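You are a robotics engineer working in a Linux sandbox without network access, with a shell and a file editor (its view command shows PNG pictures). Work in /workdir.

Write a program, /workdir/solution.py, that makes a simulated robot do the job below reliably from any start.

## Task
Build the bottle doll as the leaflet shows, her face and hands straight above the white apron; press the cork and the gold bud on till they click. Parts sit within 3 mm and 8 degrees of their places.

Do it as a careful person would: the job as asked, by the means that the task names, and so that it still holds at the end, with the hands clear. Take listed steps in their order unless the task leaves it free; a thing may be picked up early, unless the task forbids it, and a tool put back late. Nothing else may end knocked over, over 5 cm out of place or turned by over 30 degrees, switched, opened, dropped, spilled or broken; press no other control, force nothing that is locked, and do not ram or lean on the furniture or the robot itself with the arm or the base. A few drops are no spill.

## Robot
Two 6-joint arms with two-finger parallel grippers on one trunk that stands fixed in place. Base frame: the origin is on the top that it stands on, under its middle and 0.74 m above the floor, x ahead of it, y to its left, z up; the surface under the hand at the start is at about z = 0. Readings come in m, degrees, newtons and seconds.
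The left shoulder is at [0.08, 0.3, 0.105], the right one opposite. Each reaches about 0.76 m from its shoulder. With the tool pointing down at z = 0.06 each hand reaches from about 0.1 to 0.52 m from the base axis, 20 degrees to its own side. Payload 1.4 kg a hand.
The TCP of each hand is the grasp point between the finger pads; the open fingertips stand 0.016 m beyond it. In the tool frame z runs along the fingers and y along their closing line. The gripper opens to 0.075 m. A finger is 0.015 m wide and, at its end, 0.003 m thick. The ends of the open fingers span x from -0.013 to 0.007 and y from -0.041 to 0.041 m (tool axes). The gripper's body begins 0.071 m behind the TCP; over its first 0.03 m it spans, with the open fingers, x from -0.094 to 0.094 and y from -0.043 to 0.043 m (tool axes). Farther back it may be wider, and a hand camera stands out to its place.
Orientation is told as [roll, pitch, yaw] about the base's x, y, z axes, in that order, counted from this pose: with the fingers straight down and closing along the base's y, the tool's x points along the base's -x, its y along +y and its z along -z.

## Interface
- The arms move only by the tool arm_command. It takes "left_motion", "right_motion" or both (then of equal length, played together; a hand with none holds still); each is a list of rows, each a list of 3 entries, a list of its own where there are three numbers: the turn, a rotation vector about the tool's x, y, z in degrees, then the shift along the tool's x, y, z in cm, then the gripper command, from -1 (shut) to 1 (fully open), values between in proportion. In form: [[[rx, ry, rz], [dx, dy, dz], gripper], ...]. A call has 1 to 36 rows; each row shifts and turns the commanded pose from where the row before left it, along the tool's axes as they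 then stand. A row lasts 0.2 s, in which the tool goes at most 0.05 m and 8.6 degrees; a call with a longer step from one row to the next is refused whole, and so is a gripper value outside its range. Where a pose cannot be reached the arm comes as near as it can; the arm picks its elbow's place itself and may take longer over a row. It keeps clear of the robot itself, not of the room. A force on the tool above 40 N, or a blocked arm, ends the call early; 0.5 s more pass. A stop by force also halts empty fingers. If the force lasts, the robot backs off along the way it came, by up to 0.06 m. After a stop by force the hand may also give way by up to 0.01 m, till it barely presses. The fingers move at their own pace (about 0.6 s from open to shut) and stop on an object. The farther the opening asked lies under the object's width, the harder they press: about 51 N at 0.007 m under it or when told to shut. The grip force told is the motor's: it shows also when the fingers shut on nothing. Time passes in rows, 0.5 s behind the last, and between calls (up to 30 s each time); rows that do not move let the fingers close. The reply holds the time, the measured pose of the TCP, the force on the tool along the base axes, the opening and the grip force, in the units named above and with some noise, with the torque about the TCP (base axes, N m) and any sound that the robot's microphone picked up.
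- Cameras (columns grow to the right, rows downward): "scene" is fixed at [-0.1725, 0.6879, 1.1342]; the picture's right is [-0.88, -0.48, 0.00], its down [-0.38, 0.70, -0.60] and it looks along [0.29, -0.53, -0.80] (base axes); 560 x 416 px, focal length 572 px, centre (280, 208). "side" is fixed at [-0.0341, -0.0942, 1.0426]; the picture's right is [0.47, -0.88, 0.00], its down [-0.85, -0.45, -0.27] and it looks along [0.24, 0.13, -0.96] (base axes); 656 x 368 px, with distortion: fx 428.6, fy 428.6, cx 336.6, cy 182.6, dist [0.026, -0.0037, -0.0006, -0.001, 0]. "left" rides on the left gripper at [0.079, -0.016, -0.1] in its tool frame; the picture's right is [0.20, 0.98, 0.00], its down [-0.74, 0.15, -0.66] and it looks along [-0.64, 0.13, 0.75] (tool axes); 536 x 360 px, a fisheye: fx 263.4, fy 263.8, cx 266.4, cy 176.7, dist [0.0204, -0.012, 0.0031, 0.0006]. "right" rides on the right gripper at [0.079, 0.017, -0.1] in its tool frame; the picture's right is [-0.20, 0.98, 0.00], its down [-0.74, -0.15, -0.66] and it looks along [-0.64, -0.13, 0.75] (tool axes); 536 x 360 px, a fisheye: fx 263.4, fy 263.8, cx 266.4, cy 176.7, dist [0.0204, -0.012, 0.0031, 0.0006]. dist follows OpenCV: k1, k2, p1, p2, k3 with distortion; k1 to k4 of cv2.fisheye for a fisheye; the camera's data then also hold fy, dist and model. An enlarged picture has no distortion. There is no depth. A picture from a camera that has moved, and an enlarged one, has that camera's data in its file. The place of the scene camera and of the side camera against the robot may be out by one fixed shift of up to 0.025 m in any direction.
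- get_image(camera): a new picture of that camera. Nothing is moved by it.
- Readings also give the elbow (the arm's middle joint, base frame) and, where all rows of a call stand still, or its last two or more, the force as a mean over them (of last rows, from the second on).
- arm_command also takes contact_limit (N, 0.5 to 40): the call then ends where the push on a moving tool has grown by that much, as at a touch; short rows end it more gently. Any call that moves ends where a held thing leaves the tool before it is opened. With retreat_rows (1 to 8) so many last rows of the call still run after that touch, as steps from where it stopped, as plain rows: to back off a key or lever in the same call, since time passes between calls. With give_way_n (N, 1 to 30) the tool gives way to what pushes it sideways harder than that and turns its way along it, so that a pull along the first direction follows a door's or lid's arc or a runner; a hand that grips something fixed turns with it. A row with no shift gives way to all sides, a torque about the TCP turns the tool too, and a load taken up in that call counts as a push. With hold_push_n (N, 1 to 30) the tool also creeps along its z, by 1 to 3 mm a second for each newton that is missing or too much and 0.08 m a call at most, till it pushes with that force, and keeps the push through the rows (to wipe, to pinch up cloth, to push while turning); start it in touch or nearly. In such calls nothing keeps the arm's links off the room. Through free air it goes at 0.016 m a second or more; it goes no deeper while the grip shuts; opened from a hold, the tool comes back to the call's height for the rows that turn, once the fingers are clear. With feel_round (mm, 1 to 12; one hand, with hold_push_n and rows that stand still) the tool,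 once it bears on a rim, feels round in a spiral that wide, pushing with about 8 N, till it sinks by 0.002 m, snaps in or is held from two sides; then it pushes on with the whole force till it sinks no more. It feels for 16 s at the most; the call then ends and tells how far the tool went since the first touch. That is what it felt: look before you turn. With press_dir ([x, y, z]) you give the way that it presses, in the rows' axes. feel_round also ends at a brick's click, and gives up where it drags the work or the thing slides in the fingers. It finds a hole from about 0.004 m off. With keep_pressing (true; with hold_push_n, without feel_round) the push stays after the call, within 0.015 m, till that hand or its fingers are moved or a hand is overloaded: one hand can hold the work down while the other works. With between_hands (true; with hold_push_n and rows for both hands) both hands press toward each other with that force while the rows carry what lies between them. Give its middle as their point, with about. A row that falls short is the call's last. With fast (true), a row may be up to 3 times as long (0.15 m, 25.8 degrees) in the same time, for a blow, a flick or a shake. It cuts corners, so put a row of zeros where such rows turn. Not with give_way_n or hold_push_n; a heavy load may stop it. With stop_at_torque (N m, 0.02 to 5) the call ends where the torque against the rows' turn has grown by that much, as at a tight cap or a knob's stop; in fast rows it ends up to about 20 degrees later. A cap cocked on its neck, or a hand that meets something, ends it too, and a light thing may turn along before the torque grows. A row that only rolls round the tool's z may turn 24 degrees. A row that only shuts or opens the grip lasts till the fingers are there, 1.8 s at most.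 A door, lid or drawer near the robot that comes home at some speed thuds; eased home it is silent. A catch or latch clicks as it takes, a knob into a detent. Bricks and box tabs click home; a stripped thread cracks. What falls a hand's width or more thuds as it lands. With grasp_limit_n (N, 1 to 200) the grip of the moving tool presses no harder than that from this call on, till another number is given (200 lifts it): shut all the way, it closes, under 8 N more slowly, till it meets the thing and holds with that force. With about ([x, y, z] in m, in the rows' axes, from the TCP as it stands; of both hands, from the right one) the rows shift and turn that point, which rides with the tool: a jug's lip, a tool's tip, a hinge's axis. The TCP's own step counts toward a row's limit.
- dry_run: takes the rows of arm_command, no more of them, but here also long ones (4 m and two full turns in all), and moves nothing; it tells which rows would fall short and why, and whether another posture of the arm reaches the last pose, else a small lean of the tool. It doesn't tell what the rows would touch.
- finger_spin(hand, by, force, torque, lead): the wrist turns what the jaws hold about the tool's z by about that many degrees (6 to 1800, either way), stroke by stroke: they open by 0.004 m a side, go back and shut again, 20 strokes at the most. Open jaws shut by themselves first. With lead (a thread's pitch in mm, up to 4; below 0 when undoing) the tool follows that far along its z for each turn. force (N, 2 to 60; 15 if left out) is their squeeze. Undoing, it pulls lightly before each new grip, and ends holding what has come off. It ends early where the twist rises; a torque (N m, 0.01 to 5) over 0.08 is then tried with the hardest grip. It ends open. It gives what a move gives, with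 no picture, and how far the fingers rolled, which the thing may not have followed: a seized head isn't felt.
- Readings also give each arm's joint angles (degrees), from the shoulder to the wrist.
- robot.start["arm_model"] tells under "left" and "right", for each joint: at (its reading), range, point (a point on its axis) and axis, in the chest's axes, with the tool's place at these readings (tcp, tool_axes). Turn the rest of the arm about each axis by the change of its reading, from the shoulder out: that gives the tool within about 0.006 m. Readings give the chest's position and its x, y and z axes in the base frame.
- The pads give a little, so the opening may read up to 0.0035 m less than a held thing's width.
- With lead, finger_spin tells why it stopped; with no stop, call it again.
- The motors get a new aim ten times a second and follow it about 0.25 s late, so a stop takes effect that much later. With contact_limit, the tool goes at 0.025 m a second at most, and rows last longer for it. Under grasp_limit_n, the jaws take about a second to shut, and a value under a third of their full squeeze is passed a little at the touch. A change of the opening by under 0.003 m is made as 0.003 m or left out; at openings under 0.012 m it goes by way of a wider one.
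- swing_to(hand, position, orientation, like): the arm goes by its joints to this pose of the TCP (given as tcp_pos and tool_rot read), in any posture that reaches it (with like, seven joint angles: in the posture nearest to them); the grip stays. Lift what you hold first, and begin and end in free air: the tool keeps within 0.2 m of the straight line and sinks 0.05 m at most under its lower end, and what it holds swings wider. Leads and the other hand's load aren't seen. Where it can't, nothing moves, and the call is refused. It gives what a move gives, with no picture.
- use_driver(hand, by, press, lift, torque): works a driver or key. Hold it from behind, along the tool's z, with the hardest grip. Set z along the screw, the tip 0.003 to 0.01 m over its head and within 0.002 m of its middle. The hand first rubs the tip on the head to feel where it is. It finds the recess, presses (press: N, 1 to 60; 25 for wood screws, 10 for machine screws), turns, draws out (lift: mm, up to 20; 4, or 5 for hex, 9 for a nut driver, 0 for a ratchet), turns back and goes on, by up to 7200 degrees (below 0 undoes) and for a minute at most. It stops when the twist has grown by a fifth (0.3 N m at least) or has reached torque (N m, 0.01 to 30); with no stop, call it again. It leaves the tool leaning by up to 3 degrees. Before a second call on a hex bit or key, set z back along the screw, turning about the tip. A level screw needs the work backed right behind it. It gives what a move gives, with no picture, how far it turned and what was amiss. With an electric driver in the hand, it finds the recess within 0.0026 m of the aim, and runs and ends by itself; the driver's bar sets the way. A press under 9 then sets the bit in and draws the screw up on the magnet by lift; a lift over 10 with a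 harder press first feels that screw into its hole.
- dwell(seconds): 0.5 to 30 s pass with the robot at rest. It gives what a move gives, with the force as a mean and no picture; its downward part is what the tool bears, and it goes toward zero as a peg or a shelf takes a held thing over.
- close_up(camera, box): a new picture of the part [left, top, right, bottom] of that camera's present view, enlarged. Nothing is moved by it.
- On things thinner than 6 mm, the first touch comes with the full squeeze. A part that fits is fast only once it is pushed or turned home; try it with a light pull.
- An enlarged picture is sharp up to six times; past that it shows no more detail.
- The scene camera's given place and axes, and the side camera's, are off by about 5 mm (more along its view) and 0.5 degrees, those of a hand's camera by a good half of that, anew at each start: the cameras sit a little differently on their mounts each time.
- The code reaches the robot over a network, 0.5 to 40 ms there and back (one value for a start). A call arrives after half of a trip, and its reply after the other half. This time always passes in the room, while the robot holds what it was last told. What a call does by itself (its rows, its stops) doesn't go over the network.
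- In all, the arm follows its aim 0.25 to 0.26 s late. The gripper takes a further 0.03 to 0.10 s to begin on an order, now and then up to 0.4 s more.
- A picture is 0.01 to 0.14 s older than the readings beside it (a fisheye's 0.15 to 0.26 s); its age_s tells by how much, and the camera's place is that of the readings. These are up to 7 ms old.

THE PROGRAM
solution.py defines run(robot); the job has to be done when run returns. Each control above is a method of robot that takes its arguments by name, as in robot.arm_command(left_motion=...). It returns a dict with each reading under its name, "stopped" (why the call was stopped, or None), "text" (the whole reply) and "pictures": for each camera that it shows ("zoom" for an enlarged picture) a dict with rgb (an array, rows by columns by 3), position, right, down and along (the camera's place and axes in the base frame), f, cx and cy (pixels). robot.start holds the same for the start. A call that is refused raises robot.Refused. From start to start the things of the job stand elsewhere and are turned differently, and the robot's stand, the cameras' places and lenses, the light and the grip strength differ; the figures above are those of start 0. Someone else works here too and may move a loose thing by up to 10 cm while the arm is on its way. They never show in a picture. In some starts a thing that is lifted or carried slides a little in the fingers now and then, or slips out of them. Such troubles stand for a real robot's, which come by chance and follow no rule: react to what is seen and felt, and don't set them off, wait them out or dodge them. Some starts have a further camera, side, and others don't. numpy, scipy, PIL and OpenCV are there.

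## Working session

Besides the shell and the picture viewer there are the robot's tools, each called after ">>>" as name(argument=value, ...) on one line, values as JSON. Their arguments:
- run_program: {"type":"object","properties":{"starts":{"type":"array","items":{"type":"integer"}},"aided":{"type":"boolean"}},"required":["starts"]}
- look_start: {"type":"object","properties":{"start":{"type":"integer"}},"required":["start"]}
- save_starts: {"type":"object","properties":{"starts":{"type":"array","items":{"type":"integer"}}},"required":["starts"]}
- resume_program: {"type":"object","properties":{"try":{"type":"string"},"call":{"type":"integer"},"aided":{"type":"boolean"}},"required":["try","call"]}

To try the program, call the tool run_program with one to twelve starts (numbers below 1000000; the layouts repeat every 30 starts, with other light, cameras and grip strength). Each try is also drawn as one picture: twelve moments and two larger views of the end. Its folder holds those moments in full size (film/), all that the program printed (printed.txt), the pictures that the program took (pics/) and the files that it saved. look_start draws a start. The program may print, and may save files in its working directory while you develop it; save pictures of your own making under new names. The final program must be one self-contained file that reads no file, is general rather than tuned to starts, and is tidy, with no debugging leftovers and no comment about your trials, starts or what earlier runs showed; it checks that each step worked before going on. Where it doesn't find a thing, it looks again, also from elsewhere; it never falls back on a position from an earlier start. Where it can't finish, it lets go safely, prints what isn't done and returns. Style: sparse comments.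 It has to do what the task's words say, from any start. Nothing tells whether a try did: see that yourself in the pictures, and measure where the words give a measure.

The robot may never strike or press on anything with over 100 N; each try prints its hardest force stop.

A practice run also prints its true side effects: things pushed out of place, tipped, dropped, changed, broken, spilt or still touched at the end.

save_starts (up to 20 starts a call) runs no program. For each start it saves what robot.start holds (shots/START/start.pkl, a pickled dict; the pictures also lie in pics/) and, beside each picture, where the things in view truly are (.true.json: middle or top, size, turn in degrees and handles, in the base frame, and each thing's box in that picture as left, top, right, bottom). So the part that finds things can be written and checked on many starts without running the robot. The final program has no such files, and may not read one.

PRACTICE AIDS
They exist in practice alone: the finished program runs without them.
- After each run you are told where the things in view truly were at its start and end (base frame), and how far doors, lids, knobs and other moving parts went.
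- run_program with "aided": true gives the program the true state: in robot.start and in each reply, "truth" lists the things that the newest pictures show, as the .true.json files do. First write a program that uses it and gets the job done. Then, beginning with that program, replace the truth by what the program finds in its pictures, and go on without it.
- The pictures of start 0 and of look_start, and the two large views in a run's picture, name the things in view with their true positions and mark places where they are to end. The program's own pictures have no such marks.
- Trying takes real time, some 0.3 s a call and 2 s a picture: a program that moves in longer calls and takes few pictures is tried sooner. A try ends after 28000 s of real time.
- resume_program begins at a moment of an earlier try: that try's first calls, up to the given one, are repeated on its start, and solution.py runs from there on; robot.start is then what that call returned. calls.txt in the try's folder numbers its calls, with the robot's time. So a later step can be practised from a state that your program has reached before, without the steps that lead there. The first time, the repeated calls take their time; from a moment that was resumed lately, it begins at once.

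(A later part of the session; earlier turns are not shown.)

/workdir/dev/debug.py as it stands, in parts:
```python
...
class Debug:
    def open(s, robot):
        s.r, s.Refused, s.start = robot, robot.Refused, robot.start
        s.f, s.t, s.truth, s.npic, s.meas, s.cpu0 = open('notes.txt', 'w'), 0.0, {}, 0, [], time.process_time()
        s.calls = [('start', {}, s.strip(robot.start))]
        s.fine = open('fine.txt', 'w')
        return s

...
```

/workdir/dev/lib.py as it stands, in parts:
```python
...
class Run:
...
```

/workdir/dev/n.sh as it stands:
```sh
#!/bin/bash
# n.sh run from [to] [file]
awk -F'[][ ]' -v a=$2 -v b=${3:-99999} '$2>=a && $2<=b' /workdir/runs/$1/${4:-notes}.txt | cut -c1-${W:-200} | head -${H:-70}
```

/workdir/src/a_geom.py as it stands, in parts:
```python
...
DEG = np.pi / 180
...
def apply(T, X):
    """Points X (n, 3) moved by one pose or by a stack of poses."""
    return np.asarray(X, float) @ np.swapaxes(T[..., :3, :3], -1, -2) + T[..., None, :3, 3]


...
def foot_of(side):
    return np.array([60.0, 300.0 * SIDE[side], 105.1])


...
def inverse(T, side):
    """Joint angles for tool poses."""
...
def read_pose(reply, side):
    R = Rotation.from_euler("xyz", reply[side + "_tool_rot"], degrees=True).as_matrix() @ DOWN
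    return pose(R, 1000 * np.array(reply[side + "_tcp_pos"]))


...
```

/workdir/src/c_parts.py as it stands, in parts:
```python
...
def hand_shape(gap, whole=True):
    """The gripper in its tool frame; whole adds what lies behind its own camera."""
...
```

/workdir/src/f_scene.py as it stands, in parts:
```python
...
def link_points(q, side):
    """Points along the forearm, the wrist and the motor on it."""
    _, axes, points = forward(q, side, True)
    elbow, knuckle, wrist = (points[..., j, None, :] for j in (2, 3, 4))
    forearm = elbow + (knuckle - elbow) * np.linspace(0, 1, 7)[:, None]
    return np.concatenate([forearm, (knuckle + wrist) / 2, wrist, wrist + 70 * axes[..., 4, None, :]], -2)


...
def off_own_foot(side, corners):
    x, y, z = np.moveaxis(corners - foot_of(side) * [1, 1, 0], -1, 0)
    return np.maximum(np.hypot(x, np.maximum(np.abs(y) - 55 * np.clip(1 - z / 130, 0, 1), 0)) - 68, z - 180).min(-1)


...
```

>>> run_program(starts=[182,183,184,188,196,197,200,202,203,205,208,209], aided=true)

```text
start 182: the program ran to its end; ended at 837 s after 598 calls; force stops 0; side effects: none; picture: runs/021_start182/film.png
truly, at the start (base frame, m): dress bottle middle [0.445, -0.004, 0.065], turned 41.0 degrees; yarn sash middle [0.35, 0.228, 0.023], turned 90.0 degrees; bodice middle [0.366, 0.142, 0.032], turned -65.0 degrees; pearl necklace middle [0.445, 0.228, 0.023], turned 90.0 degrees; doll head middle [0.336, -0.3, 0.037], turned -15.0 degrees; yarn pad middle [0.407, -0.38, 0.022], turned -61.0 degrees; large water pot middle [0.533, -0.395, 0.017], turned 17.0 degrees; small water pot middle [0.54, -0.352, 0.014], turned -118.0 degrees; long-stemmed cork middle [0.48, 0.138, 0.066], turned 90.0 degrees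; gold bud middle [0.392, -0.335, 0.029], turned 86.0 degrees; bead board middle [0.397, -0.335, 0.014], turned -94.0 degrees; bodice board middle [0.415, 0.183, 0.009], turned -90.0 degrees; yellow t-shirt middle [0.583, 0.519, 0.032], its own corners (two of the hem, then the upper outer ends) [[0.504, 0.515, 0.001], [0.576, 0.523, 0.001], [0.632, 0.421, 0.001], [0.528, 0.596, 0.001]], the middle of its top edge [0.667, 0.496, 0.005], 21% lying open; doll leaflet middle [0.653, -0.05, 0.133], turned -89.0 degrees
truly, at the end (base frame, m): dress bottle middle [0.308, 0.003, 0.065], turned -47.0 degrees; yarn sash middle [0.308, 0.003, 0.085], turned 58.0 degrees; bodice middle [0.305, 0.001, 0.105], turned -47.0 degrees; pearl necklace middle [0.309, 0.003, 0.123], turned 48.0 degrees; doll head middle [0.313, 0.007, 0.154], turned -47.0 degrees; yarn pad middle [0.309, 0.003, 0.176], turned 6.0 degrees; large water pot middle [0.309, 0.003, 0.194], turned 52.0 degrees; small water pot middle [0.309, 0.003, 0.219], turned 2.0 degrees; long-stemmed cork middle [0.309, 0.003, 0.178], turned 103.0 degrees; gold bud middle [0.31, 0.003, 0.242], turned -176.0 degrees; bead board middle [0.397, -0.335, 0.014], turned -94.0 degrees; bodice board middle [0.415, 0.183, 0.009], turned -90.0 degrees; yellow t-shirt middle [0.583, 0.519, 0.032], its own corners (two of the hem, then the upper outer ends) [[0.504, 0.515, 0.001], [0.576, 0.523, 0.001], [0.632, 0.421, 0.001], [0.528, 0.596, 0.001]], the middle of its top edge [0.667, 0.496, 0.005], 21% lying open
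The doll is built.

start 183: the program ran to its end; ended at 925 s after 651 calls; force stops 0; side effects: none; picture: runs/021_start183/film.png
truly, at the start (base frame, m): dress bottle middle [0.406, -0.143, 0.065], turned 100.0 degrees; yarn sash middle [0.259, 0.227, 0.023], turned 89.0 degrees; bodice middle [0.274, 0.14, 0.032], turned -66.0 degrees; pearl necklace middle [0.354, 0.226, 0.023], turned 89.0 degrees; doll head middle [0.312, -0.15, 0.017], turned -125.0 degrees; yarn pad middle [0.209, -0.274, 0.022], turned -33.0 degrees; large water pot middle [0.272, -0.374, 0.032], turned -167.0 degrees; small water pot middle [0.21, -0.329, 0.029], turned -168.0 degrees; long-stemmed cork middle [0.388, 0.135, 0.066], turned 89.0 degrees; gold bud middle [0.262, -0.319, 0.029], turned 76.0 degrees; bodice board middle [0.323, 0.181, 0.009], turned -91.0 degrees; bead board middle [0.266, -0.32, 0.014], turned -104.0 degrees; doll leaflet middle [0.601, -0.123, 0.133], turned -93.0 degrees; yellow t-shirt middle [0.533, 0.519, 0.032], its own corners (two of the hem, then the upper outer ends) [[0.454, 0.515, 0.001], [0.526, 0.523, 0.001], [0.582, 0.421, 0.001], [0.478, 0.596, 0.001]], the middle of its top edge [0.617, 0.496, 0.005], 21% lying open
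truly, at the end (base frame, m): dress bottle middle [0.3, -0.005, 0.065], turned -72.0 degrees; yarn sash middle [0.3, -0.005, 0.085], turned 1.0 degrees; bodice middle [0.296, -0.006, 0.105], turned -72.0 degrees; pearl necklace middle [0.3, -0.004, 0.123], turned 48.0 degrees; doll head middle [0.307, -0.002, 0.154], turned -72.0 degrees; yarn pad middle [0.3, -0.004, 0.176], turned -57.0 degrees; large water pot middle [0.3, -0.004, 0.194], turned -129.0 degrees; small water pot middle [0.301, -0.004, 0.219], turned -164.0 degrees; long-stemmed cork middle [0.3, -0.004, 0.178], turned 97.0 degrees; gold bud middle [0.301, -0.004, 0.242], turned 171.0 degrees; bead board middle [0.266, -0.32, 0.014], turned -104.0 degrees; bodice board middle [0.323, 0.181, 0.009], turned -91.0 degrees; yellow t-shirt middle [0.533, 0.519, 0.032], its own corners (two of the hem, then the upper outer ends) [[0.454, 0.515, 0.001], [0.526, 0.523, 0.001], [0.582, 0.421, 0.001], [0.478, 0.596, 0.001]], the middle of its top edge [0.617, 0.496, 0.005], 21% lying open; doll leaflet middle [0.601, -0.123, 0.133], turned -93.0 degrees
The doll is built.

start 184: the program ran to its end; ended at 816 s after 578 calls; force stops 0; side effects: none; picture: runs/021_start184/film.png
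truly, at the start (base frame, m): dress bottle middle [0.328, -0.094, 0.065], turned 134.0 degrees; yarn sash middle [0.333, 0.24, 0.023], turned 90.0 degrees; bodice middle [0.35, 0.153, 0.032], turned -65.0 degrees; pearl necklace middle [0.428, 0.241, 0.023], turned 90.0 degrees; doll head middle [0.329, -0.287, 0.036], turned -160.0 degrees; yarn pad middle [0.474, -0.439, 0.004], turned 174.0 degrees; large water pot middle [0.447, -0.313, 0.032], turned -134.0 degrees; small water pot middle [0.367, -0.453, 0.013], turned 34.0 degrees; long-stemmed cork middle [0.464, 0.151, 0.066], turned 90.0 degrees; gold bud middle [0.34, -0.339, 0.029], turned 96.0 degrees; bead board middle [0.345, -0.338, 0.014], turned -84.0 degrees; bodice board middle [0.398, 0.195, 0.009], turned -90.0 degrees; doll leaflet middle [0.62, -0.157, 0.133], turned -81.0 degrees; yellow t-shirt middle [0.583, 0.519, 0.032], its own corners (two of the hem, then the upper outer ends) [[0.504, 0.515, 0.001], [0.576, 0.523, 0.001], [0.632, 0.421, 0.001], [0.528, 0.596, 0.001]], the middle of its top edge [0.667, 0.496, 0.005], 21% lying open
truly, at the end (base frame, m): dress bottle middle [0.31, 0.0, 0.065], turned -58.0 degrees; yarn sash middle [0.311, 0.0, 0.085], turned 56.0 degrees; bodice middle [0.307, -0.003, 0.105], turned -58.0 degrees; pearl necklace middle [0.311, 0.0, 0.123], turned 46.0 degrees; doll head middle [0.317, 0.004, 0.154], turned -58.0 degrees; yarn pad middle [0.311, 0.0, 0.176], turned -97.0 degrees; large water pot middle [0.311, 0.0, 0.194], turned -85.0 degrees; small water pot middle [0.311, 0.0, 0.219], turned 163.0 degrees; long-stemmed cork middle [0.311, 0.0, 0.178], turned 100.0 degrees; gold bud middle [0.311, 0.0, 0.242], turned 156.0 degrees; bead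 board middle [0.344, -0.339, 0.014], turned -84.0 degrees; bodice board middle [0.398, 0.196, 0.009], turned -90.0 degrees; yellow t-shirt middle [0.583, 0.519, 0.032], its own corners (two of the hem, then the upper outer ends) [[0.504, 0.515, 0.001], [0.576, 0.523, 0.001], [0.632, 0.421, 0.001], [0.528, 0.596, 0.001]], the middle of its top edge [0.667, 0.496, 0.005], 21% lying open; doll leaflet middle [0.62, -0.157, 0.133], turned -81.0 degrees
The doll is built.

start 188: the program ran to its end; ended at 532 s after 332 calls; force stops 0; side effects: doll head is still touched; picture: runs/021_start188/film.png
truly, at the start (base frame, m): dress bottle middle [0.41, -0.004, 0.065], turned 177.0 degrees; yarn sash middle [0.326, 0.287, 0.023], turned 97.0 degrees; bodice middle [0.353, 0.203, 0.032], turned -58.0 degrees; pearl necklace middle [0.42, 0.299, 0.023], turned 97.0 degrees; doll head middle [0.231, -0.112, 0.016], turned 84.0 degrees; yarn pad middle [0.49, -0.273, 0.004], turned -128.0 degrees; large water pot middle [0.437, -0.217, 0.032], turned -81.0 degrees; small water pot middle [0.345, -0.133, 0.011], turned -134.0 degrees; long-stemmed cork middle [0.466, 0.214, 0.066], turned 97.0 degrees; gold bud middle [0.335, -0.25, 0.029], turned 95.0 degrees; bodice board middle [0.396, 0.251, 0.009], turned -83.0 degrees; bead board middle [0.34, -0.25, 0.014], turned -85.0 degrees; yellow t-shirt middle [0.583, 0.569, 0.032], its own corners (two of the hem, then the upper outer ends) [[0.504, 0.565, 0.001], [0.576, 0.573, 0.001], [0.632, 0.471, 0.001], [0.528, 0.646, 0.001]], the middle of its top edge [0.667, 0.546, 0.005], 21% lying open; doll leaflet middle [0.657, 0.022, 0.133], turned -88.0 degrees
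truly, at the end (base frame, m): dress bottle middle [0.308, 0.0, 0.065], turned -58.0 degrees; yarn sash middle [0.308, -0.001, 0.085], turned 47.0 degrees; bodice middle [0.304, -0.003, 0.105], turned -58.0 degrees; pearl necklace middle [0.307, 0.0, 0.123], turned 48.0 degrees; doll head middle [0.191, -0.065, 0.079], turned -4.0 degrees; yarn pad middle [0.49, -0.273, 0.004], turned -128.0 degrees; large water pot middle [0.437, -0.217, 0.032], turned -81.0 degrees; small water pot middle [0.345, -0.133, 0.011], turned -134.0 degrees; long-stemmed cork middle [0.308, -0.001, 0.178], turned 10.0 degrees; gold bud middle [0.335, -0.25, 0.029], turned 95.0 degrees; bead board middle [0.34, -0.25, 0.014], turned -85.0 degrees; bodice board middle [0.396, 0.25, 0.009], turned -83.0 degrees; yellow t-shirt middle [0.583, 0.569, 0.032], its own corners (two of the hem, then the upper outer ends) [[0.504, 0.565, 0.001], [0.576, 0.573, 0.001], [0.632, 0.471, 0.001], [0.528, 0.646, 0.001]], the middle of its top edge [0.667, 0.546, 0.005], 21% lying open
Stopped: the head won't go into place. Not done: head, pad, large pot, small pot, bud
The hands aren't clear: the right arm stopped: right hand out of reach, approached as far as the arm can.

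start 196: the program ran to its end; ended at 775 s after 564 calls; force stops 0; side effects: none; picture: runs/021_start196/film.png
truly, at the start (base frame, m): dress bottle middle [0.335, 0.096, 0.065], turned 169.0 degrees; yarn sash middle [0.322, 0.364, 0.023], turned 97.0 degrees; bodice middle [0.348, 0.28, 0.032], turned -58.0 degrees; pearl necklace middle [0.416, 0.376, 0.023], turned 97.0 degrees; doll head middle [0.29, -0.207, 0.036], turned 34.0 degrees; yarn pad middle [0.29, -0.32, 0.013], turned 179.0 degrees; large water pot middle [0.391, -0.241, 0.032], turned -165.0 degrees; small water pot middle [0.261, -0.092, 0.014], turned -173.0 degrees; long-stemmed cork middle [0.462, 0.29, 0.066], turned 97.0 degrees; gold bud middle [0.336, -0.191, 0.029], turned 107.0 degrees; bodice board middle [0.392, 0.327, 0.009], turned -83.0 degrees; bead board middle [0.341, -0.189, 0.014], turned -73.0 degrees; doll leaflet middle [0.653, 0.161, 0.133], turned -89.0 degrees; yellow t-shirt middle [0.583, 0.669, 0.032], its own corners (two of the hem, then the upper outer ends) [[0.504, 0.665, 0.001], [0.576, 0.673, 0.001], [0.632, 0.571, 0.001], [0.528, 0.746, 0.001]], the middle of its top edge [0.667, 0.646, 0.005], 21% lying open
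truly, at the end (base frame, m): dress bottle middle [0.31, -0.002, 0.065], turned -56.0 degrees; yarn sash middle [0.311, -0.002, 0.085], turned 32.0 degrees; bodice middle [0.306, -0.004, 0.105], turned -56.0 degrees; pearl necklace middle [0.31, -0.002, 0.123], turned 32.0 degrees; doll head middle [0.316, 0.001, 0.154], turned -57.0 degrees; yarn pad middle [0.31, -0.002, 0.176], turned -77.0 degrees; large water pot middle [0.311, -0.002, 0.194], turned -130.0 degrees; small water pot middle [0.311, -0.002, 0.219], turned 147.0 degrees; long-stemmed cork middle [0.311, -0.002, 0.178], turned 10.0 degrees; gold bud middle [0.311, -0.002, 0.242], turned 172.0 degrees; bodice board middle [0.392, 0.327, 0.009], turned -83.0 degrees; bead board middle [0.341, -0.189, 0.014], turned -73.0 degrees; doll leaflet middle [0.653, 0.161, 0.133], turned -89.0 degrees; yellow t-shirt middle [0.583, 0.669, 0.032], its own corners (two of the hem, then the upper outer ends) [[0.504, 0.665, 0.001], [0.576, 0.673, 0.001], [0.632, 0.571, 0.001], [0.528, 0.746, 0.001]], the middle of its top edge [0.667, 0.646, 0.005], 21% lying open
The doll is built.

start 197: the program ran to its end; ended at 832 s after 586 calls; force stops 0; side effects: none; picture: runs/021_start197/film.png
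truly, at the start (base frame, m): dress bottle middle [0.444, 0.036, 0.065], turned 0.0 degrees; yarn sash middle [0.305, 0.379, 0.023], turned 103.0 degrees; bodice middle [0.34, 0.298, 0.032], turned -52.0 degrees; pearl necklace middle [0.398, 0.4, 0.023], turned 103.0 degrees; doll head middle [0.167, -0.14, 0.036], turned 20.0 degrees; yarn pad middle [0.233, -0.212, 0.022], turned 111.0 degrees; large water pot middle [0.34, -0.281, 0.032], turned 162.0 degrees; small water pot middle [0.405, -0.063, 0.014], turned 10.0 degrees; long-stemmed cork middle [0.452, 0.32, 0.066], turned 103.0 degrees; gold bud middle [0.268, -0.151, 0.029], turned 71.0 degrees; bodice board middle [0.378, 0.35, 0.009], turned -77.0 degrees; bead board middle [0.273, -0.153, 0.014], turned -109.0 degrees; doll leaflet middle [0.645, 0.091, 0.133], turned -87.0 degrees; yellow t-shirt middle [0.583, 0.669, 0.032], its own corners (two of the hem, then the upper outer ends) [[0.504, 0.665, 0.001], [0.576, 0.673, 0.001], [0.632, 0.571, 0.001], [0.528, 0.746, 0.001]], the middle of its top edge [0.667, 0.646, 0.005], 21% lying open
truly, at the end (base frame, m): dress bottle middle [0.298, 0.029, 0.065], turned -48.0 degrees; yarn sash middle [0.298, 0.03, 0.085], turned 41.0 degrees; bodice middle [0.294, 0.027, 0.105], turned -49.0 degrees; pearl necklace middle [0.298, 0.03, 0.123], turned 32.0 degrees; doll head middle [0.303, 0.034, 0.154], turned -47.0 degrees; yarn pad middle [0.297, 0.03, 0.176], turned 91.0 degrees; large water pot middle [0.298, 0.03, 0.194], turned -77.0 degrees; small water pot middle [0.298, 0.03, 0.219], turned -26.0 degrees; long-stemmed cork middle [0.298, 0.03, 0.178], turned 56.0 degrees; gold bud middle [0.297, 0.03, 0.242], turned 67.0 degrees; bodice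 board middle [0.378, 0.35, 0.009], turned -77.0 degrees; bead board middle [0.272, -0.153, 0.014], turned -109.0 degrees; yellow t-shirt middle [0.583, 0.669, 0.032], its own corners (two of the hem, then the upper outer ends) [[0.504, 0.665, 0.001], [0.576, 0.673, 0.001], [0.632, 0.571, 0.001], [0.528, 0.746, 0.001]], the middle of its top edge [0.667, 0.646, 0.005], 21% lying open
The doll is built.

start 200: the program ran to its end; ended at 821 s after 594 calls; force stops 0; side effects: none; picture: runs/021_start200/film.png
truly, at the start (base frame, m): dress bottle middle [0.383, 0.118, 0.065], turned -158.0 degrees; yarn sash middle [0.312, 0.398, 0.023], turned 86.0 degrees; bodice middle [0.322, 0.31, 0.032], turned -69.0 degrees; pearl necklace middle [0.407, 0.392, 0.023], turned 86.0 degrees; doll head middle [0.297, -0.068, 0.036], turned -128.0 degrees; yarn pad middle [0.27, -0.23, 0.014], turned -179.0 degrees; large water pot middle [0.456, -0.041, 0.021], turned 104.0 degrees; small water pot middle [0.419, -0.137, 0.029], turned 180.0 degrees; long-stemmed cork middle [0.436, 0.3, 0.066], turned 86.0 degrees; gold bud middle [0.307, -0.127, 0.029], turned 82.0 degrees; bodice board middle [0.374, 0.349, 0.009], turned -94.0 degrees; bead board middle [0.312, -0.127, 0.014], turned -98.0 degrees; doll leaflet middle [0.647, 0.093, 0.133], turned -84.0 degrees; yellow t-shirt middle [0.583, 0.669, 0.032], its own corners (two of the hem, then the upper outer ends) [[0.504, 0.665, 0.001], [0.576, 0.673, 0.001], [0.632, 0.571, 0.001], [0.528, 0.746, 0.001]], the middle of its top edge [0.667, 0.646, 0.005], 21% lying open
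truly, at the end (base frame, m): dress bottle middle [0.3, 0.058, 0.065], turned -51.0 degrees; yarn sash middle [0.3, 0.057, 0.085], turned 26.0 degrees; bodice middle [0.297, 0.054, 0.105], turned -49.0 degrees; pearl necklace middle [0.3, 0.058, 0.123], turned 25.0 degrees; doll head middle [0.304, 0.062, 0.154], turned -50.0 degrees; yarn pad middle [0.299, 0.057, 0.176], turned -30.0 degrees; large water pot middle [0.299, 0.058, 0.194], turned 102.0 degrees; small water pot middle [0.3, 0.058, 0.219], turned -160.0 degrees; long-stemmed cork middle [0.299, 0.058, 0.178], turned 75.0 degrees; gold bud middle [0.299, 0.058, 0.242], turned 77.0 degrees; bodice board middle [0.374, 0.349, 0.009], turned -94.0 degrees; bead board middle [0.312, -0.127, 0.014], turned -98.0 degrees; yellow t-shirt middle [0.583, 0.669, 0.032], its own corners (two of the hem, then the upper outer ends) [[0.504, 0.665, 0.001], [0.576, 0.673, 0.001], [0.632, 0.571, 0.001], [0.528, 0.746, 0.001]], the middle of its top edge [0.667, 0.646, 0.005], 21% lying open
The doll is built.

start 202: the program ran to its end; ended at 859 s after 593 calls; force stops 0; side effects: none; picture: runs/021_start202/film.png
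truly, at the start (base frame, m): dress bottle middle [0.379, 0.073, 0.065], turned 53.0 degrees; yarn sash middle [0.287, 0.36, 0.023], turned 100.0 degrees; bodice middle [0.317, 0.277, 0.032], turned -55.0 degrees; pearl necklace middle [0.38, 0.376, 0.023], turned 100.0 degrees; doll head middle [0.395, -0.245, 0.036], turned 114.0 degrees; yarn pad middle [0.472, -0.118, 0.004], turned -170.0 degrees; large water pot middle [0.301, -0.257, 0.032], turned -53.0 degrees; small water pot middle [0.369, -0.111, 0.029], turned 23.0 degrees; long-stemmed cork middle [0.43, 0.293, 0.066], turned 100.0 degrees; gold bud middle [0.311, -0.177, 0.029], turned 69.0 degrees; bodice board middle [0.358, 0.327, 0.009], turned -80.0 degrees; bead board middle [0.315, -0.179, 0.014], turned -111.0 degrees; doll leaflet middle [0.65, 0.129, 0.133], turned -92.0 degrees; yellow t-shirt middle [0.583, 0.669, 0.032], its own corners (two of the hem, then the upper outer ends) [[0.504, 0.665, 0.001], [0.576, 0.673, 0.001], [0.632, 0.571, 0.001], [0.528, 0.746, 0.001]], the middle of its top edge [0.667, 0.646, 0.005], 21% lying open
truly, at the end (base frame, m): dress bottle middle [0.301, 0.023, 0.065], turned -109.0 degrees; yarn sash middle [0.3, 0.024, 0.085], turned -52.0 degrees; bodice middle [0.297, 0.024, 0.105], turned -109.0 degrees; pearl necklace middle [0.301, 0.024, 0.123], turned 31.0 degrees; doll head middle [0.308, 0.021, 0.154], turned -109.0 degrees; yarn pad middle [0.301, 0.023, 0.176], turned -148.0 degrees; large water pot middle [0.301, 0.023, 0.194], turned -45.0 degrees; small water pot middle [0.302, 0.023, 0.219], turned 46.0 degrees; long-stemmed cork middle [0.301, 0.023, 0.178], turned 101.0 degrees; gold bud middle [0.302, 0.023, 0.242], turned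 49.0 degrees; bodice board middle [0.359, 0.326, 0.009], turned -80.0 degrees; bead board middle [0.315, -0.179, 0.014], turned -111.0 degrees; yellow t-shirt middle [0.583, 0.669, 0.032], its own corners (two of the hem, then the upper outer ends) [[0.504, 0.665, 0.001], [0.576, 0.673, 0.001], [0.632, 0.571, 0.001], [0.528, 0.746, 0.001]], the middle of its top edge [0.667, 0.646, 0.005], 21% lying open; doll leaflet middle [0.65, 0.129, 0.133], turned -92.0 degrees
The doll is built.

start 203: the program ran to its end; ended at 808 s after 589 calls; force stops 0; side effects: none; picture: runs/021_start203/film.png
truly, at the start (base frame, m): dress bottle middle [0.319, 0.023, 0.065], turned -145.0 degrees; yarn sash middle [0.248, 0.34, 0.023], turned 96.0 degrees; bodice middle [0.274, 0.256, 0.032], turned -59.0 degrees; pearl necklace middle [0.343, 0.351, 0.023], turned 96.0 degrees; doll head middle [0.413, -0.306, 0.036], turned 142.0 degrees; yarn pad middle [0.407, -0.228, 0.022], turned -126.0 degrees; large water pot middle [0.256, -0.302, 0.032], turned 169.0 degrees; small water pot middle [0.475, -0.19, 0.011], turned 118.0 degrees; long-stemmed cork middle [0.387, 0.265, 0.066], turned 96.0 degrees; gold bud middle [0.329, -0.206, 0.029], turned 89.0 degrees; bodice board middle [0.318, 0.303, 0.009], turned -84.0 degrees; bead board middle [0.334, -0.206, 0.014], turned -91.0 degrees; doll leaflet middle [0.589, 0.085, 0.133], turned -90.0 degrees; yellow t-shirt middle [0.533, 0.619, 0.032], its own corners (two of the hem, then the upper outer ends) [[0.454, 0.615, 0.001], [0.526, 0.623, 0.001], [0.582, 0.521, 0.001], [0.478, 0.696, 0.001]], the middle of its top edge [0.617, 0.596, 0.005], 21% lying open
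truly, at the end (base frame, m): dress bottle middle [0.311, -0.003, 0.065], turned -51.0 degrees; yarn sash middle [0.311, -0.003, 0.085], turned 74.0 degrees; bodice middle [0.307, -0.005, 0.105], turned -50.0 degrees; pearl necklace middle [0.31, -0.002, 0.123], turned 32.0 degrees; doll head middle [0.316, 0.002, 0.154], turned -50.0 degrees; yarn pad middle [0.311, -0.002, 0.176], turned -76.0 degrees; large water pot middle [0.311, -0.002, 0.194], turned 176.0 degrees; small water pot middle [0.311, -0.002, 0.219], turned -176.0 degrees; long-stemmed cork middle [0.311, -0.003, 0.178], turned 100.0 degrees; gold bud middle [0.311, -0.002, 0.242], turned 94.0 degrees; bodice board middle [0.318, 0.303, 0.009], turned -84.0 degrees; bead board middle [0.334, -0.206, 0.014], turned -91.0 degrees; yellow t-shirt middle [0.533, 0.619, 0.032], its own corners (two of the hem, then the upper outer ends) [[0.454, 0.615, 0.001], [0.526, 0.623, 0.001], [0.582, 0.521, 0.001], [0.478, 0.696, 0.001]], the middle of its top edge [0.617, 0.596, 0.005], 21% lying open; doll leaflet middle [0.589, 0.085, 0.133], turned -90.0 degrees
The doll is built.

start 205: the program ran to its end; ended at 847 s after 595 calls; force stops 0; side effects: none; picture: runs/021_start205/film.png
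truly, at the start (base frame, m): dress bottle middle [0.351, 0.026, 0.065], turned 78.0 degrees; yarn sash middle [0.301, 0.28, 0.023], turned 103.0 degrees; bodice middle [0.336, 0.199, 0.032], turned -52.0 degrees; pearl necklace middle [0.394, 0.301, 0.023], turned 103.0 degrees; doll head middle [0.471, -0.109, 0.016], turned -98.0 degrees; yarn pad middle [0.38, -0.392, 0.022], turned -57.0 degrees; large water pot middle [0.308, -0.365, 0.032], turned 125.0 degrees; small water pot middle [0.317, -0.422, 0.029], turned 111.0 degrees; long-stemmed cork middle [0.448, 0.221, 0.066], turned 103.0 degrees; gold bud middle [0.376, -0.306, 0.029], turned 108.0 degrees; bead board middle [0.381, -0.304, 0.014], turned -72.0 degrees; bodice board middle [0.375, 0.25, 0.009], turned -77.0 degrees; yellow t-shirt middle [0.583, 0.569, 0.032], its own corners (two of the hem, then the upper outer ends) [[0.504, 0.565, 0.001], [0.576, 0.573, 0.001], [0.632, 0.471, 0.001], [0.528, 0.646, 0.001]], the middle of its top edge [0.667, 0.546, 0.005], 21% lying open; doll leaflet middle [0.65, 0.02, 0.133], turned -87.0 degrees
truly, at the end (base frame, m): dress bottle middle [0.308, 0.005, 0.065], turned -42.0 degrees; yarn sash middle [0.308, 0.005, 0.085], turned 32.0 degrees; bodice middle [0.306, 0.002, 0.105], turned -42.0 degrees; pearl necklace middle [0.308, 0.005, 0.123], turned 46.0 degrees; doll head middle [0.313, 0.01, 0.154], turned -42.0 degrees; yarn pad middle [0.309, 0.005, 0.176], turned 8.0 degrees; large water pot middle [0.309, 0.005, 0.194], turned 159.0 degrees; small water pot middle [0.309, 0.005, 0.219], turned 177.0 degrees; long-stemmed cork middle [0.309, 0.005, 0.178], turned 25.0 degrees; gold bud middle [0.309, 0.005, 0.242], turned 129.0 degrees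; bead board middle [0.381, -0.304, 0.014], turned -72.0 degrees; bodice board middle [0.375, 0.25, 0.009], turned -77.0 degrees; yellow t-shirt middle [0.583, 0.569, 0.032], its own corners (two of the hem, then the upper outer ends) [[0.504, 0.565, 0.001], [0.576, 0.573, 0.001], [0.632, 0.471, 0.001], [0.528, 0.646, 0.001]], the middle of its top edge [0.667, 0.546, 0.005], 21% lying open
The doll is built.

start 208: the program ran to its end; ended at 874 s after 608 calls; force stops 0; side effects: none; picture: runs/021_start208/film.png
truly, at the start (base frame, m): dress bottle middle [0.281, -0.167, 0.065], turned -120.0 degrees; yarn sash middle [0.292, 0.207, 0.023], turned 83.0 degrees; bodice middle [0.298, 0.119, 0.032], turned -72.0 degrees; pearl necklace middle [0.387, 0.196, 0.023], turned 83.0 degrees; doll head middle [0.474, -0.468, 0.016], turned 78.0 degrees; yarn pad middle [0.329, -0.275, 0.004], turned -160.0 degrees; large water pot middle [0.328, -0.399, 0.032], turned -82.0 degrees; small water pot middle [0.385, -0.318, 0.029], turned -87.0 degrees; long-stemmed cork middle [0.411, 0.102, 0.066], turned 83.0 degrees; gold bud middle [0.264, -0.393, 0.029], turned 80.0 degrees; bodice board middle [0.352, 0.154, 0.009], turned -97.0 degrees; bead board middle [0.268, -0.394, 0.014], turned -100.0 degrees; doll leaflet middle [0.601, -0.209, 0.133], turned -90.0 degrees; yellow t-shirt middle [0.533, 0.469, 0.032], its own corners (two of the hem, then the upper outer ends) [[0.454, 0.465, 0.001], [0.526, 0.473, 0.001], [0.582, 0.371, 0.001], [0.478, 0.546, 0.001]], the middle of its top edge [0.617, 0.446, 0.005], 21% lying open
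truly, at the end (base frame, m): dress bottle middle [0.296, -0.024, 0.065], turned -50.0 degrees; yarn sash middle [0.296, -0.024, 0.085], turned 59.0 degrees; bodice middle [0.292, -0.027, 0.105], turned -49.0 degrees; pearl necklace middle [0.296, -0.024, 0.123], turned 41.0 degrees; doll head middle [0.301, -0.02, 0.154], turned -49.0 degrees; yarn pad middle [0.295, -0.025, 0.176], turned -138.0 degrees; large water pot middle [0.295, -0.025, 0.194], turned -31.0 degrees; small water pot middle [0.295, -0.025, 0.219], turned -37.0 degrees; long-stemmed cork middle [0.296, -0.024, 0.178], turned 97.0 degrees; gold bud middle [0.295, -0.025, 0.242], turned -139.0 degrees; bead board middle [0.269, -0.394, 0.014], turned -100.0 degrees; yellow t-shirt middle [0.533, 0.469, 0.032], its own corners (two of the hem, then the upper outer ends) [[0.454, 0.465, 0.001], [0.526, 0.473, 0.001], [0.582, 0.371, 0.001], [0.478, 0.546, 0.001]], the middle of its top edge [0.617, 0.446, 0.005], 21% lying open; bodice board middle [0.352, 0.154, 0.009], turned -97.0 degrees; doll leaflet middle [0.601, -0.209, 0.133], turned -90.0 degrees
The doll is built.

start 209: the program ran to its end; ended at 809 s after 563 calls; force stops 0; side effects: none; picture: runs/021_start209/film.png
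truly, at the start (base frame, m): dress bottle middle [0.387, 0.047, 0.065], turned -96.0 degrees; yarn sash middle [0.254, 0.38, 0.023], turned 97.0 degrees; bodice middle [0.279, 0.296, 0.032], turned -58.0 degrees; pearl necklace middle [0.348, 0.391, 0.023], turned 97.0 degrees; doll head middle [0.309, -0.097, 0.036], turned 38.0 degrees; yarn pad middle [0.212, -0.194, 0.022], turned 166.0 degrees; large water pot middle [0.436, -0.215, 0.032], turned -128.0 degrees; small water pot middle [0.416, -0.3, 0.029], turned 73.0 degrees; long-stemmed cork middle [0.393, 0.306, 0.066], turned 97.0 degrees; gold bud middle [0.317, -0.188, 0.029], turned 75.0 degrees; bodice board middle [0.323, 0.343, 0.009], turned -83.0 degrees; bead board middle [0.322, -0.189, 0.014], turned -105.0 degrees; doll leaflet middle [0.603, 0.142, 0.133], turned -94.0 degrees; yellow t-shirt middle [0.533, 0.669, 0.032], its own corners (two of the hem, then the upper outer ends) [[0.454, 0.665, 0.001], [0.526, 0.673, 0.001], [0.582, 0.571, 0.001], [0.478, 0.746, 0.001]], the middle of its top edge [0.617, 0.646, 0.005], 21% lying open
truly, at the end (base frame, m): dress bottle middle [0.297, 0.009, 0.065], turned -50.0 degrees; yarn sash middle [0.298, 0.009, 0.085], turned -15.0 degrees; bodice middle [0.294, 0.006, 0.105], turned -50.0 degrees; pearl necklace middle [0.298, 0.01, 0.123], turned 103.0 degrees; doll head middle [0.303, 0.014, 0.154], turned -49.0 degrees; yarn pad middle [0.298, 0.01, 0.176], turned 144.0 degrees; large water pot middle [0.298, 0.01, 0.194], turned -91.0 degrees; small water pot middle [0.297, 0.009, 0.219], turned 124.0 degrees; long-stemmed cork middle [0.297, 0.009, 0.178], turned 85.0 degrees; gold bud middle [0.297, 0.009, 0.242], turned 111.0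 degrees; bodice board middle [0.323, 0.343, 0.009], turned -83.0 degrees; bead board middle [0.322, -0.189, 0.014], turned -105.0 degrees; doll leaflet middle [0.603, 0.142, 0.133], turned -94.0 degrees; yellow t-shirt middle [0.533, 0.669, 0.032], its own corners (two of the hem, then the upper outer ends) [[0.454, 0.665, 0.001], [0.526, 0.673, 0.001], [0.582, 0.571, 0.001], [0.478, 0.746, 0.001]], the middle of its top edge [0.617, 0.646, 0.005], 21% lying open
The doll is built.
```

```bash
cd /workdir; for d in runs/021_start*; do echo == $d; grep -h "SETBACK\|GIVE UP\|watched False\|leant\|CRASH" $d/notes.txt | cut -c1-150 | head -5; done; W=260 H=36 dev/n.sh 021_start188 285
```

```text
== runs/021_start182
[463 672s c138] SETBACK the small pot isn't as it was
== runs/021_start183
[65 156s c58] SETBACK the bottle isn't as it was
[69 166s c61] SETBACK the bottle is out of reach this way
[360 567s c114] SETBACK the head isn't as it was
== runs/021_start184
== runs/021_start188
[138 250s c77] SETBACK the bodice isn't as it was
[297 466s c121] SETBACK the head isn't as it was
[310 503s c132] SETBACK the right arm stopped: right hand out of reach, approached as far as the arm can
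[314 511s c132] SETBACK the right arm stopped: right hand out of reach, approached as far as the arm can
[316 513s c133] SETBACK the right arm stopped: right hand out of reach, approached as far as the arm can
== runs/021_start196
== runs/021_start197
[77 169s c68] SETBACK the bottle isn't as it was
[397 594s c128] SETBACK the large pot isn't as it was
== runs/021_start200
== runs/021_start202
== runs/021_start203
== runs/021_start205
[297 464s c107] SETBACK the head isn't as it was
[324 509s c114] SETBACK the head isn't as it was
== runs/021_start208
[131 242s c82] SETBACK the bodice isn't as it was
[323 515s c139] SETBACK the head isn't as it was
== runs/021_start209
[179 310s c91] SETBACK the necklace isn't as it was
[297 466s c121] SETBACK the head isn't as it was
[297 466s c122] plan head right None
[304 490s c131] grasp head right open 47 off[ 1.  -1.1  2.7] tilt 90.4/90 dyaw 89.4 miss [-0.7  0.6 -3.3] lag [-4.5  1.6 -5.5] lean 39
[305 491s c131] gap 37.6
[308 495s c131] held head [ 0.7  0.1  2.9  0.6  0.  -0.1] off[ 1.9 -1.3  3.2] tilt 90.6/90 dyaw 89.3
[310 503s c132]   reply: None [('right hand out of reach, approached as far as the arm can', "row 14 (row 14: the arm would meet the robot's body; short by 0.006 m and 6.0 degrees)")]
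[310 503s c132] SETBACK the right arm stopped: right hand out of reach, approached as far as the arm can
[314 511s c132]   reply: None [('right hand out of reach, approached as far as the arm can', "row 10 (row 10: the arm would meet the robot's body; short by 0.021 m and 4.0 degrees)")]
[314 511s c132] SETBACK the right arm stopped: right hand out of reach, approached as far as the arm can
[316 513s c133]   reply: None [('right hand out of reach, approached as far as the arm can', "row 1 (row 1: the arm would meet the robot's body; short by 0.017 m and 4.0 degrees)")]
[316 513s c133] SETBACK the right arm stopped: right hand out of reach, approached as far as the arm can
[318 516s c133]   reply: None [('right hand out of reach, approached as far as the arm can', "row 1 (row 1: the arm would meet the robot's body; short by 0.017 m and 4.0 degrees)")]
[318 516s c133] SETBACK the right arm stopped: right hand out of reach, approached as far as the arm can
[320 518s c134]   reply: None [('right hand out of reach, approached as far as the arm can', "row 1 (row 1: the arm would meet the robot's body; short by 0.017 m and 4.0 degrees)")]
[320 518s c134] SETBACK the right arm stopped: right hand out of reach, approached as far as the arm can
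[322 520s c134]   reply: None [('right hand out of reach, approached as far as the arm can', "row 1 (row 1: the arm would meet the robot's body; short by 0.017 m and 4.0 degrees)")]
[322 520s c134] SETBACK the right arm stopped: right hand out of reach, approached as far as the arm can
[324 523s c134]   reply: None [('right hand out of reach, approached as far as the arm can', "row 1 (row 1: the arm would meet the robot's body; short by 0.017 m and 4.0 degrees)")]
[324 523s c134] SETBACK the right arm stopped: right hand out of reach, approached as far as the arm can
[326 525s c135]   reply: None [('right hand out of reach, approached as far as the arm can', "row 1 (row 1: the arm would meet the robot's body; short by 0.017 m and 4.0 degrees)")]
[326 525s c135] SETBACK the right arm stopped: right hand out of reach, approached as far as the arm can
[328 527s c135]   reply: None [('right hand out of reach, approached as far as the arm can', "row 1 (row 1: the arm would meet the robot's body; short by 0.017 m and 4.0 degrees)")]
[328 527s c135] SETBACK the right arm stopped: right hand out of reach, approached as far as the arm can
[330 530s c136]   reply: None [('right hand out of reach, approached as far as the arm can', "row 1 (row 1: the arm would meet the robot's body; short by 0.016 m and 4.0 degrees)")]
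[330 530s c136] SETBACK the right arm stopped: right hand out of reach, approached as far as the arm can
[330 530s c136] GIVE UP the head won't go into place
[332 532s c136]   reply: None [('right hand out of reach, approached as far as the arm can', "row 1 (row 1: the arm would meet the robot's body; short by 0.017 m and 4.0 degrees)")]
[332 532s c136] SETBACK the right arm stopped: right hand out of reach, approached as far as the arm can
[332 532s c136] end; pictures 92
```

```bash
cd /workdir && wc -l /tmp/rand1.txt; grep -a "FAIL\|SETBACK\|SLACK\|UNWATCHED\|NOVIEW\|Error" /tmp/rand1.txt | cut -c1-420
```

```text
57 /tmp/rand1.txt
   91 SETBACK the large pot can't be gripped
   32 SETBACK the small pot can't be gripped
   30 SETBACK the small pot can't be gripped
   25 SETBACK the small pot can't be gripped
```

```bash
cd /workdir && cat > /tmp/b.py <<'E'
exec(open('/workdir/dev/lib.py').read())
R=Run('runs/021_start188');C=R.calls;last=None
for i,(n,k,r) in enumerate(C):
    if n=='arm_command' and 306<=i<=318:
        side=[x for x in k if x.endswith('_motion')][0][:-7]
        T=read_pose(r,side);q=inverse(T,side);h=hand_shape(38);X=apply(T,h.V)
        print(i,side,len(k[side+'_motion']),(q/DEG).round(),T[:3,3].round(),T[:3,2].round(2),'foot',off_own_foot(side,X).round(1),'pole',np.hypot(X[:,0],X[:,1]).min().round(), X[np.hypot(X[:,0],X[:,1]).argmin()].round(), np.hypot(*link_points(q,side)[:,:2].T).min().round(), r[side+'_contact_force'])
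        x,y,z=(X-foot_of(side)*[1,1,0]).T;print('    ',h.V[np.hypot(x,y).argmin()],(X-foot_of(side)*[1,1,0])[np.hypot(x,y).argmin()].round())
E
python3 /tmp/b.py; ls runs/021_start188/film
```

```text
306 right 2 [ 27.  24. 111.  68.  38. -16.] [ 218. -117.   36.] [-0.54  0.41 -0.73] foot 87.1 pole 221.0 [ 196. -101.   40.] 298.0 [-0.1, -0.1, 0.5]
     [100. -30. -96.] [147.  61. 107.]
307 right 9 [ 27.  21. 107.  74.  38. -16.] [ 218. -117.   64.] [-0.55  0.41 -0.73] foot 91.3 pole 221.0 [ 197. -101.   69.] 297.0 [-0.3, -0.6, -0.9]
     [100. -30. -96.] [147.  61. 136.]
309 left 16 [ 24. -16.  91.  70. -13.  18.] [318. 386. 261.] [ 0.6   0.02 -0.8 ] foot 97.0 pole 387.0 [162. 351. 303.] 279.0 [0.7, -0.1, 0.2]
     [ 100.  -30. -128.] [102.  51. 303.]
310 right 17 [ 74. -29. 153.  21. -21.  -7.] [ 186. -103.   40.] [ 0.5   0.41 -0.76] foot -14.7 pole 124.0 [117. -42. 145.] 148.0 [0.3, 0.9, 0.6]
     [ 100.   30. -128.] [23. 72. 73.]
311 right 3 [ 74. -29. 153.  21. -21.  -7.] [ 186. -103.   40.] [ 0.5   0.41 -0.76] foot -14.7 pole 124.0 [117. -42. 145.] 148.0 [0.5, 1.0, -0.6]
     [ 100.   30. -128.] [23. 72. 73.]
312 right 9 [ 66. -49. 134.  28.  -8.  -9.] [194. -73. 230.] [ 0.5   0.78 -0.38] foot 39.3 pole 138.0 [121. -67. 337.] 202.0 [0.4, 0.2, -1.4]
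     [ -12.  -32. -235.] [ 45.  34. 336.]
313 right 7 [ 81. -45. 136.   1. -37.  11.] [197. -27. 298.] [ 0.72  0.7  -0.03] foot 110.8 pole 110.0 [ 71. -85. 209.] 168.0 [0.7, -0.6, -0.2]
     [ -76.  -32. -235.] [  2.  78. 374.]
314 right 12 [ 83. -41. 159.   9. -34.  -2.] [182. -79.  83.] [ 0.64  0.59 -0.49] foot 1.9 pole 107.0 [ 95. -50. 189.] 137.0 [-0.5, 0.1, 0.4]
     [ -12.  -32. -235.] [ -3.  73. 220.]
315 right 3 [ 83. -41. 159.   9. -34.  -2.] [182. -79.  83.] [ 0.64  0.59 -0.49] foot 2.0 pole 107.0 [ 95. -49. 189.] 136.0 [-0.2, 0.0, 0.2]
     [ -12.  -32. -235.] [ -3.  73. 220.]
316 right 3 [ 83. -41. 159.   9. -34.  -2.] [182. -79.  83.] [ 0.64  0.59 -0.49] foot 2.0 pole 107.0 [ 95. -49. 189.] 136.0 [0.3, -0.6, -0.2]
     [ -12.  -32. -235.] [ -3.  73. 220.]
317 right 3 [ 83. -41. 159.   9. -34.  -2.] [182. -79.  83.] [ 0.64  0.59 -0.49] foot 1.9 pole 107.0 [ 95. -49. 189.] 136.0 [-0.2, -0.1, 0.0]
     [ -12.  -32. -235.] [ -3.  73. 220.]
318 right 3 [ 83. -41. 159.   9. -34.  -2.] [182. -79.  83.] [ 0.64  0.59 -0.49] foot 1.9 pole 107.0 [ 95. -49. 189.] 136.0 [-1.0, 0.1, 0.0]
     [ -12.  -32. -235.] [ -3.  73. 220.]
00_0s.png
01_25s.png
02_54s.png
03_82s.png
04_114s.png
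05_146s.png
06_187s.png
07_233s.png
08_294s.png
09_346s.png
10_434s.png
11_532s.png
```

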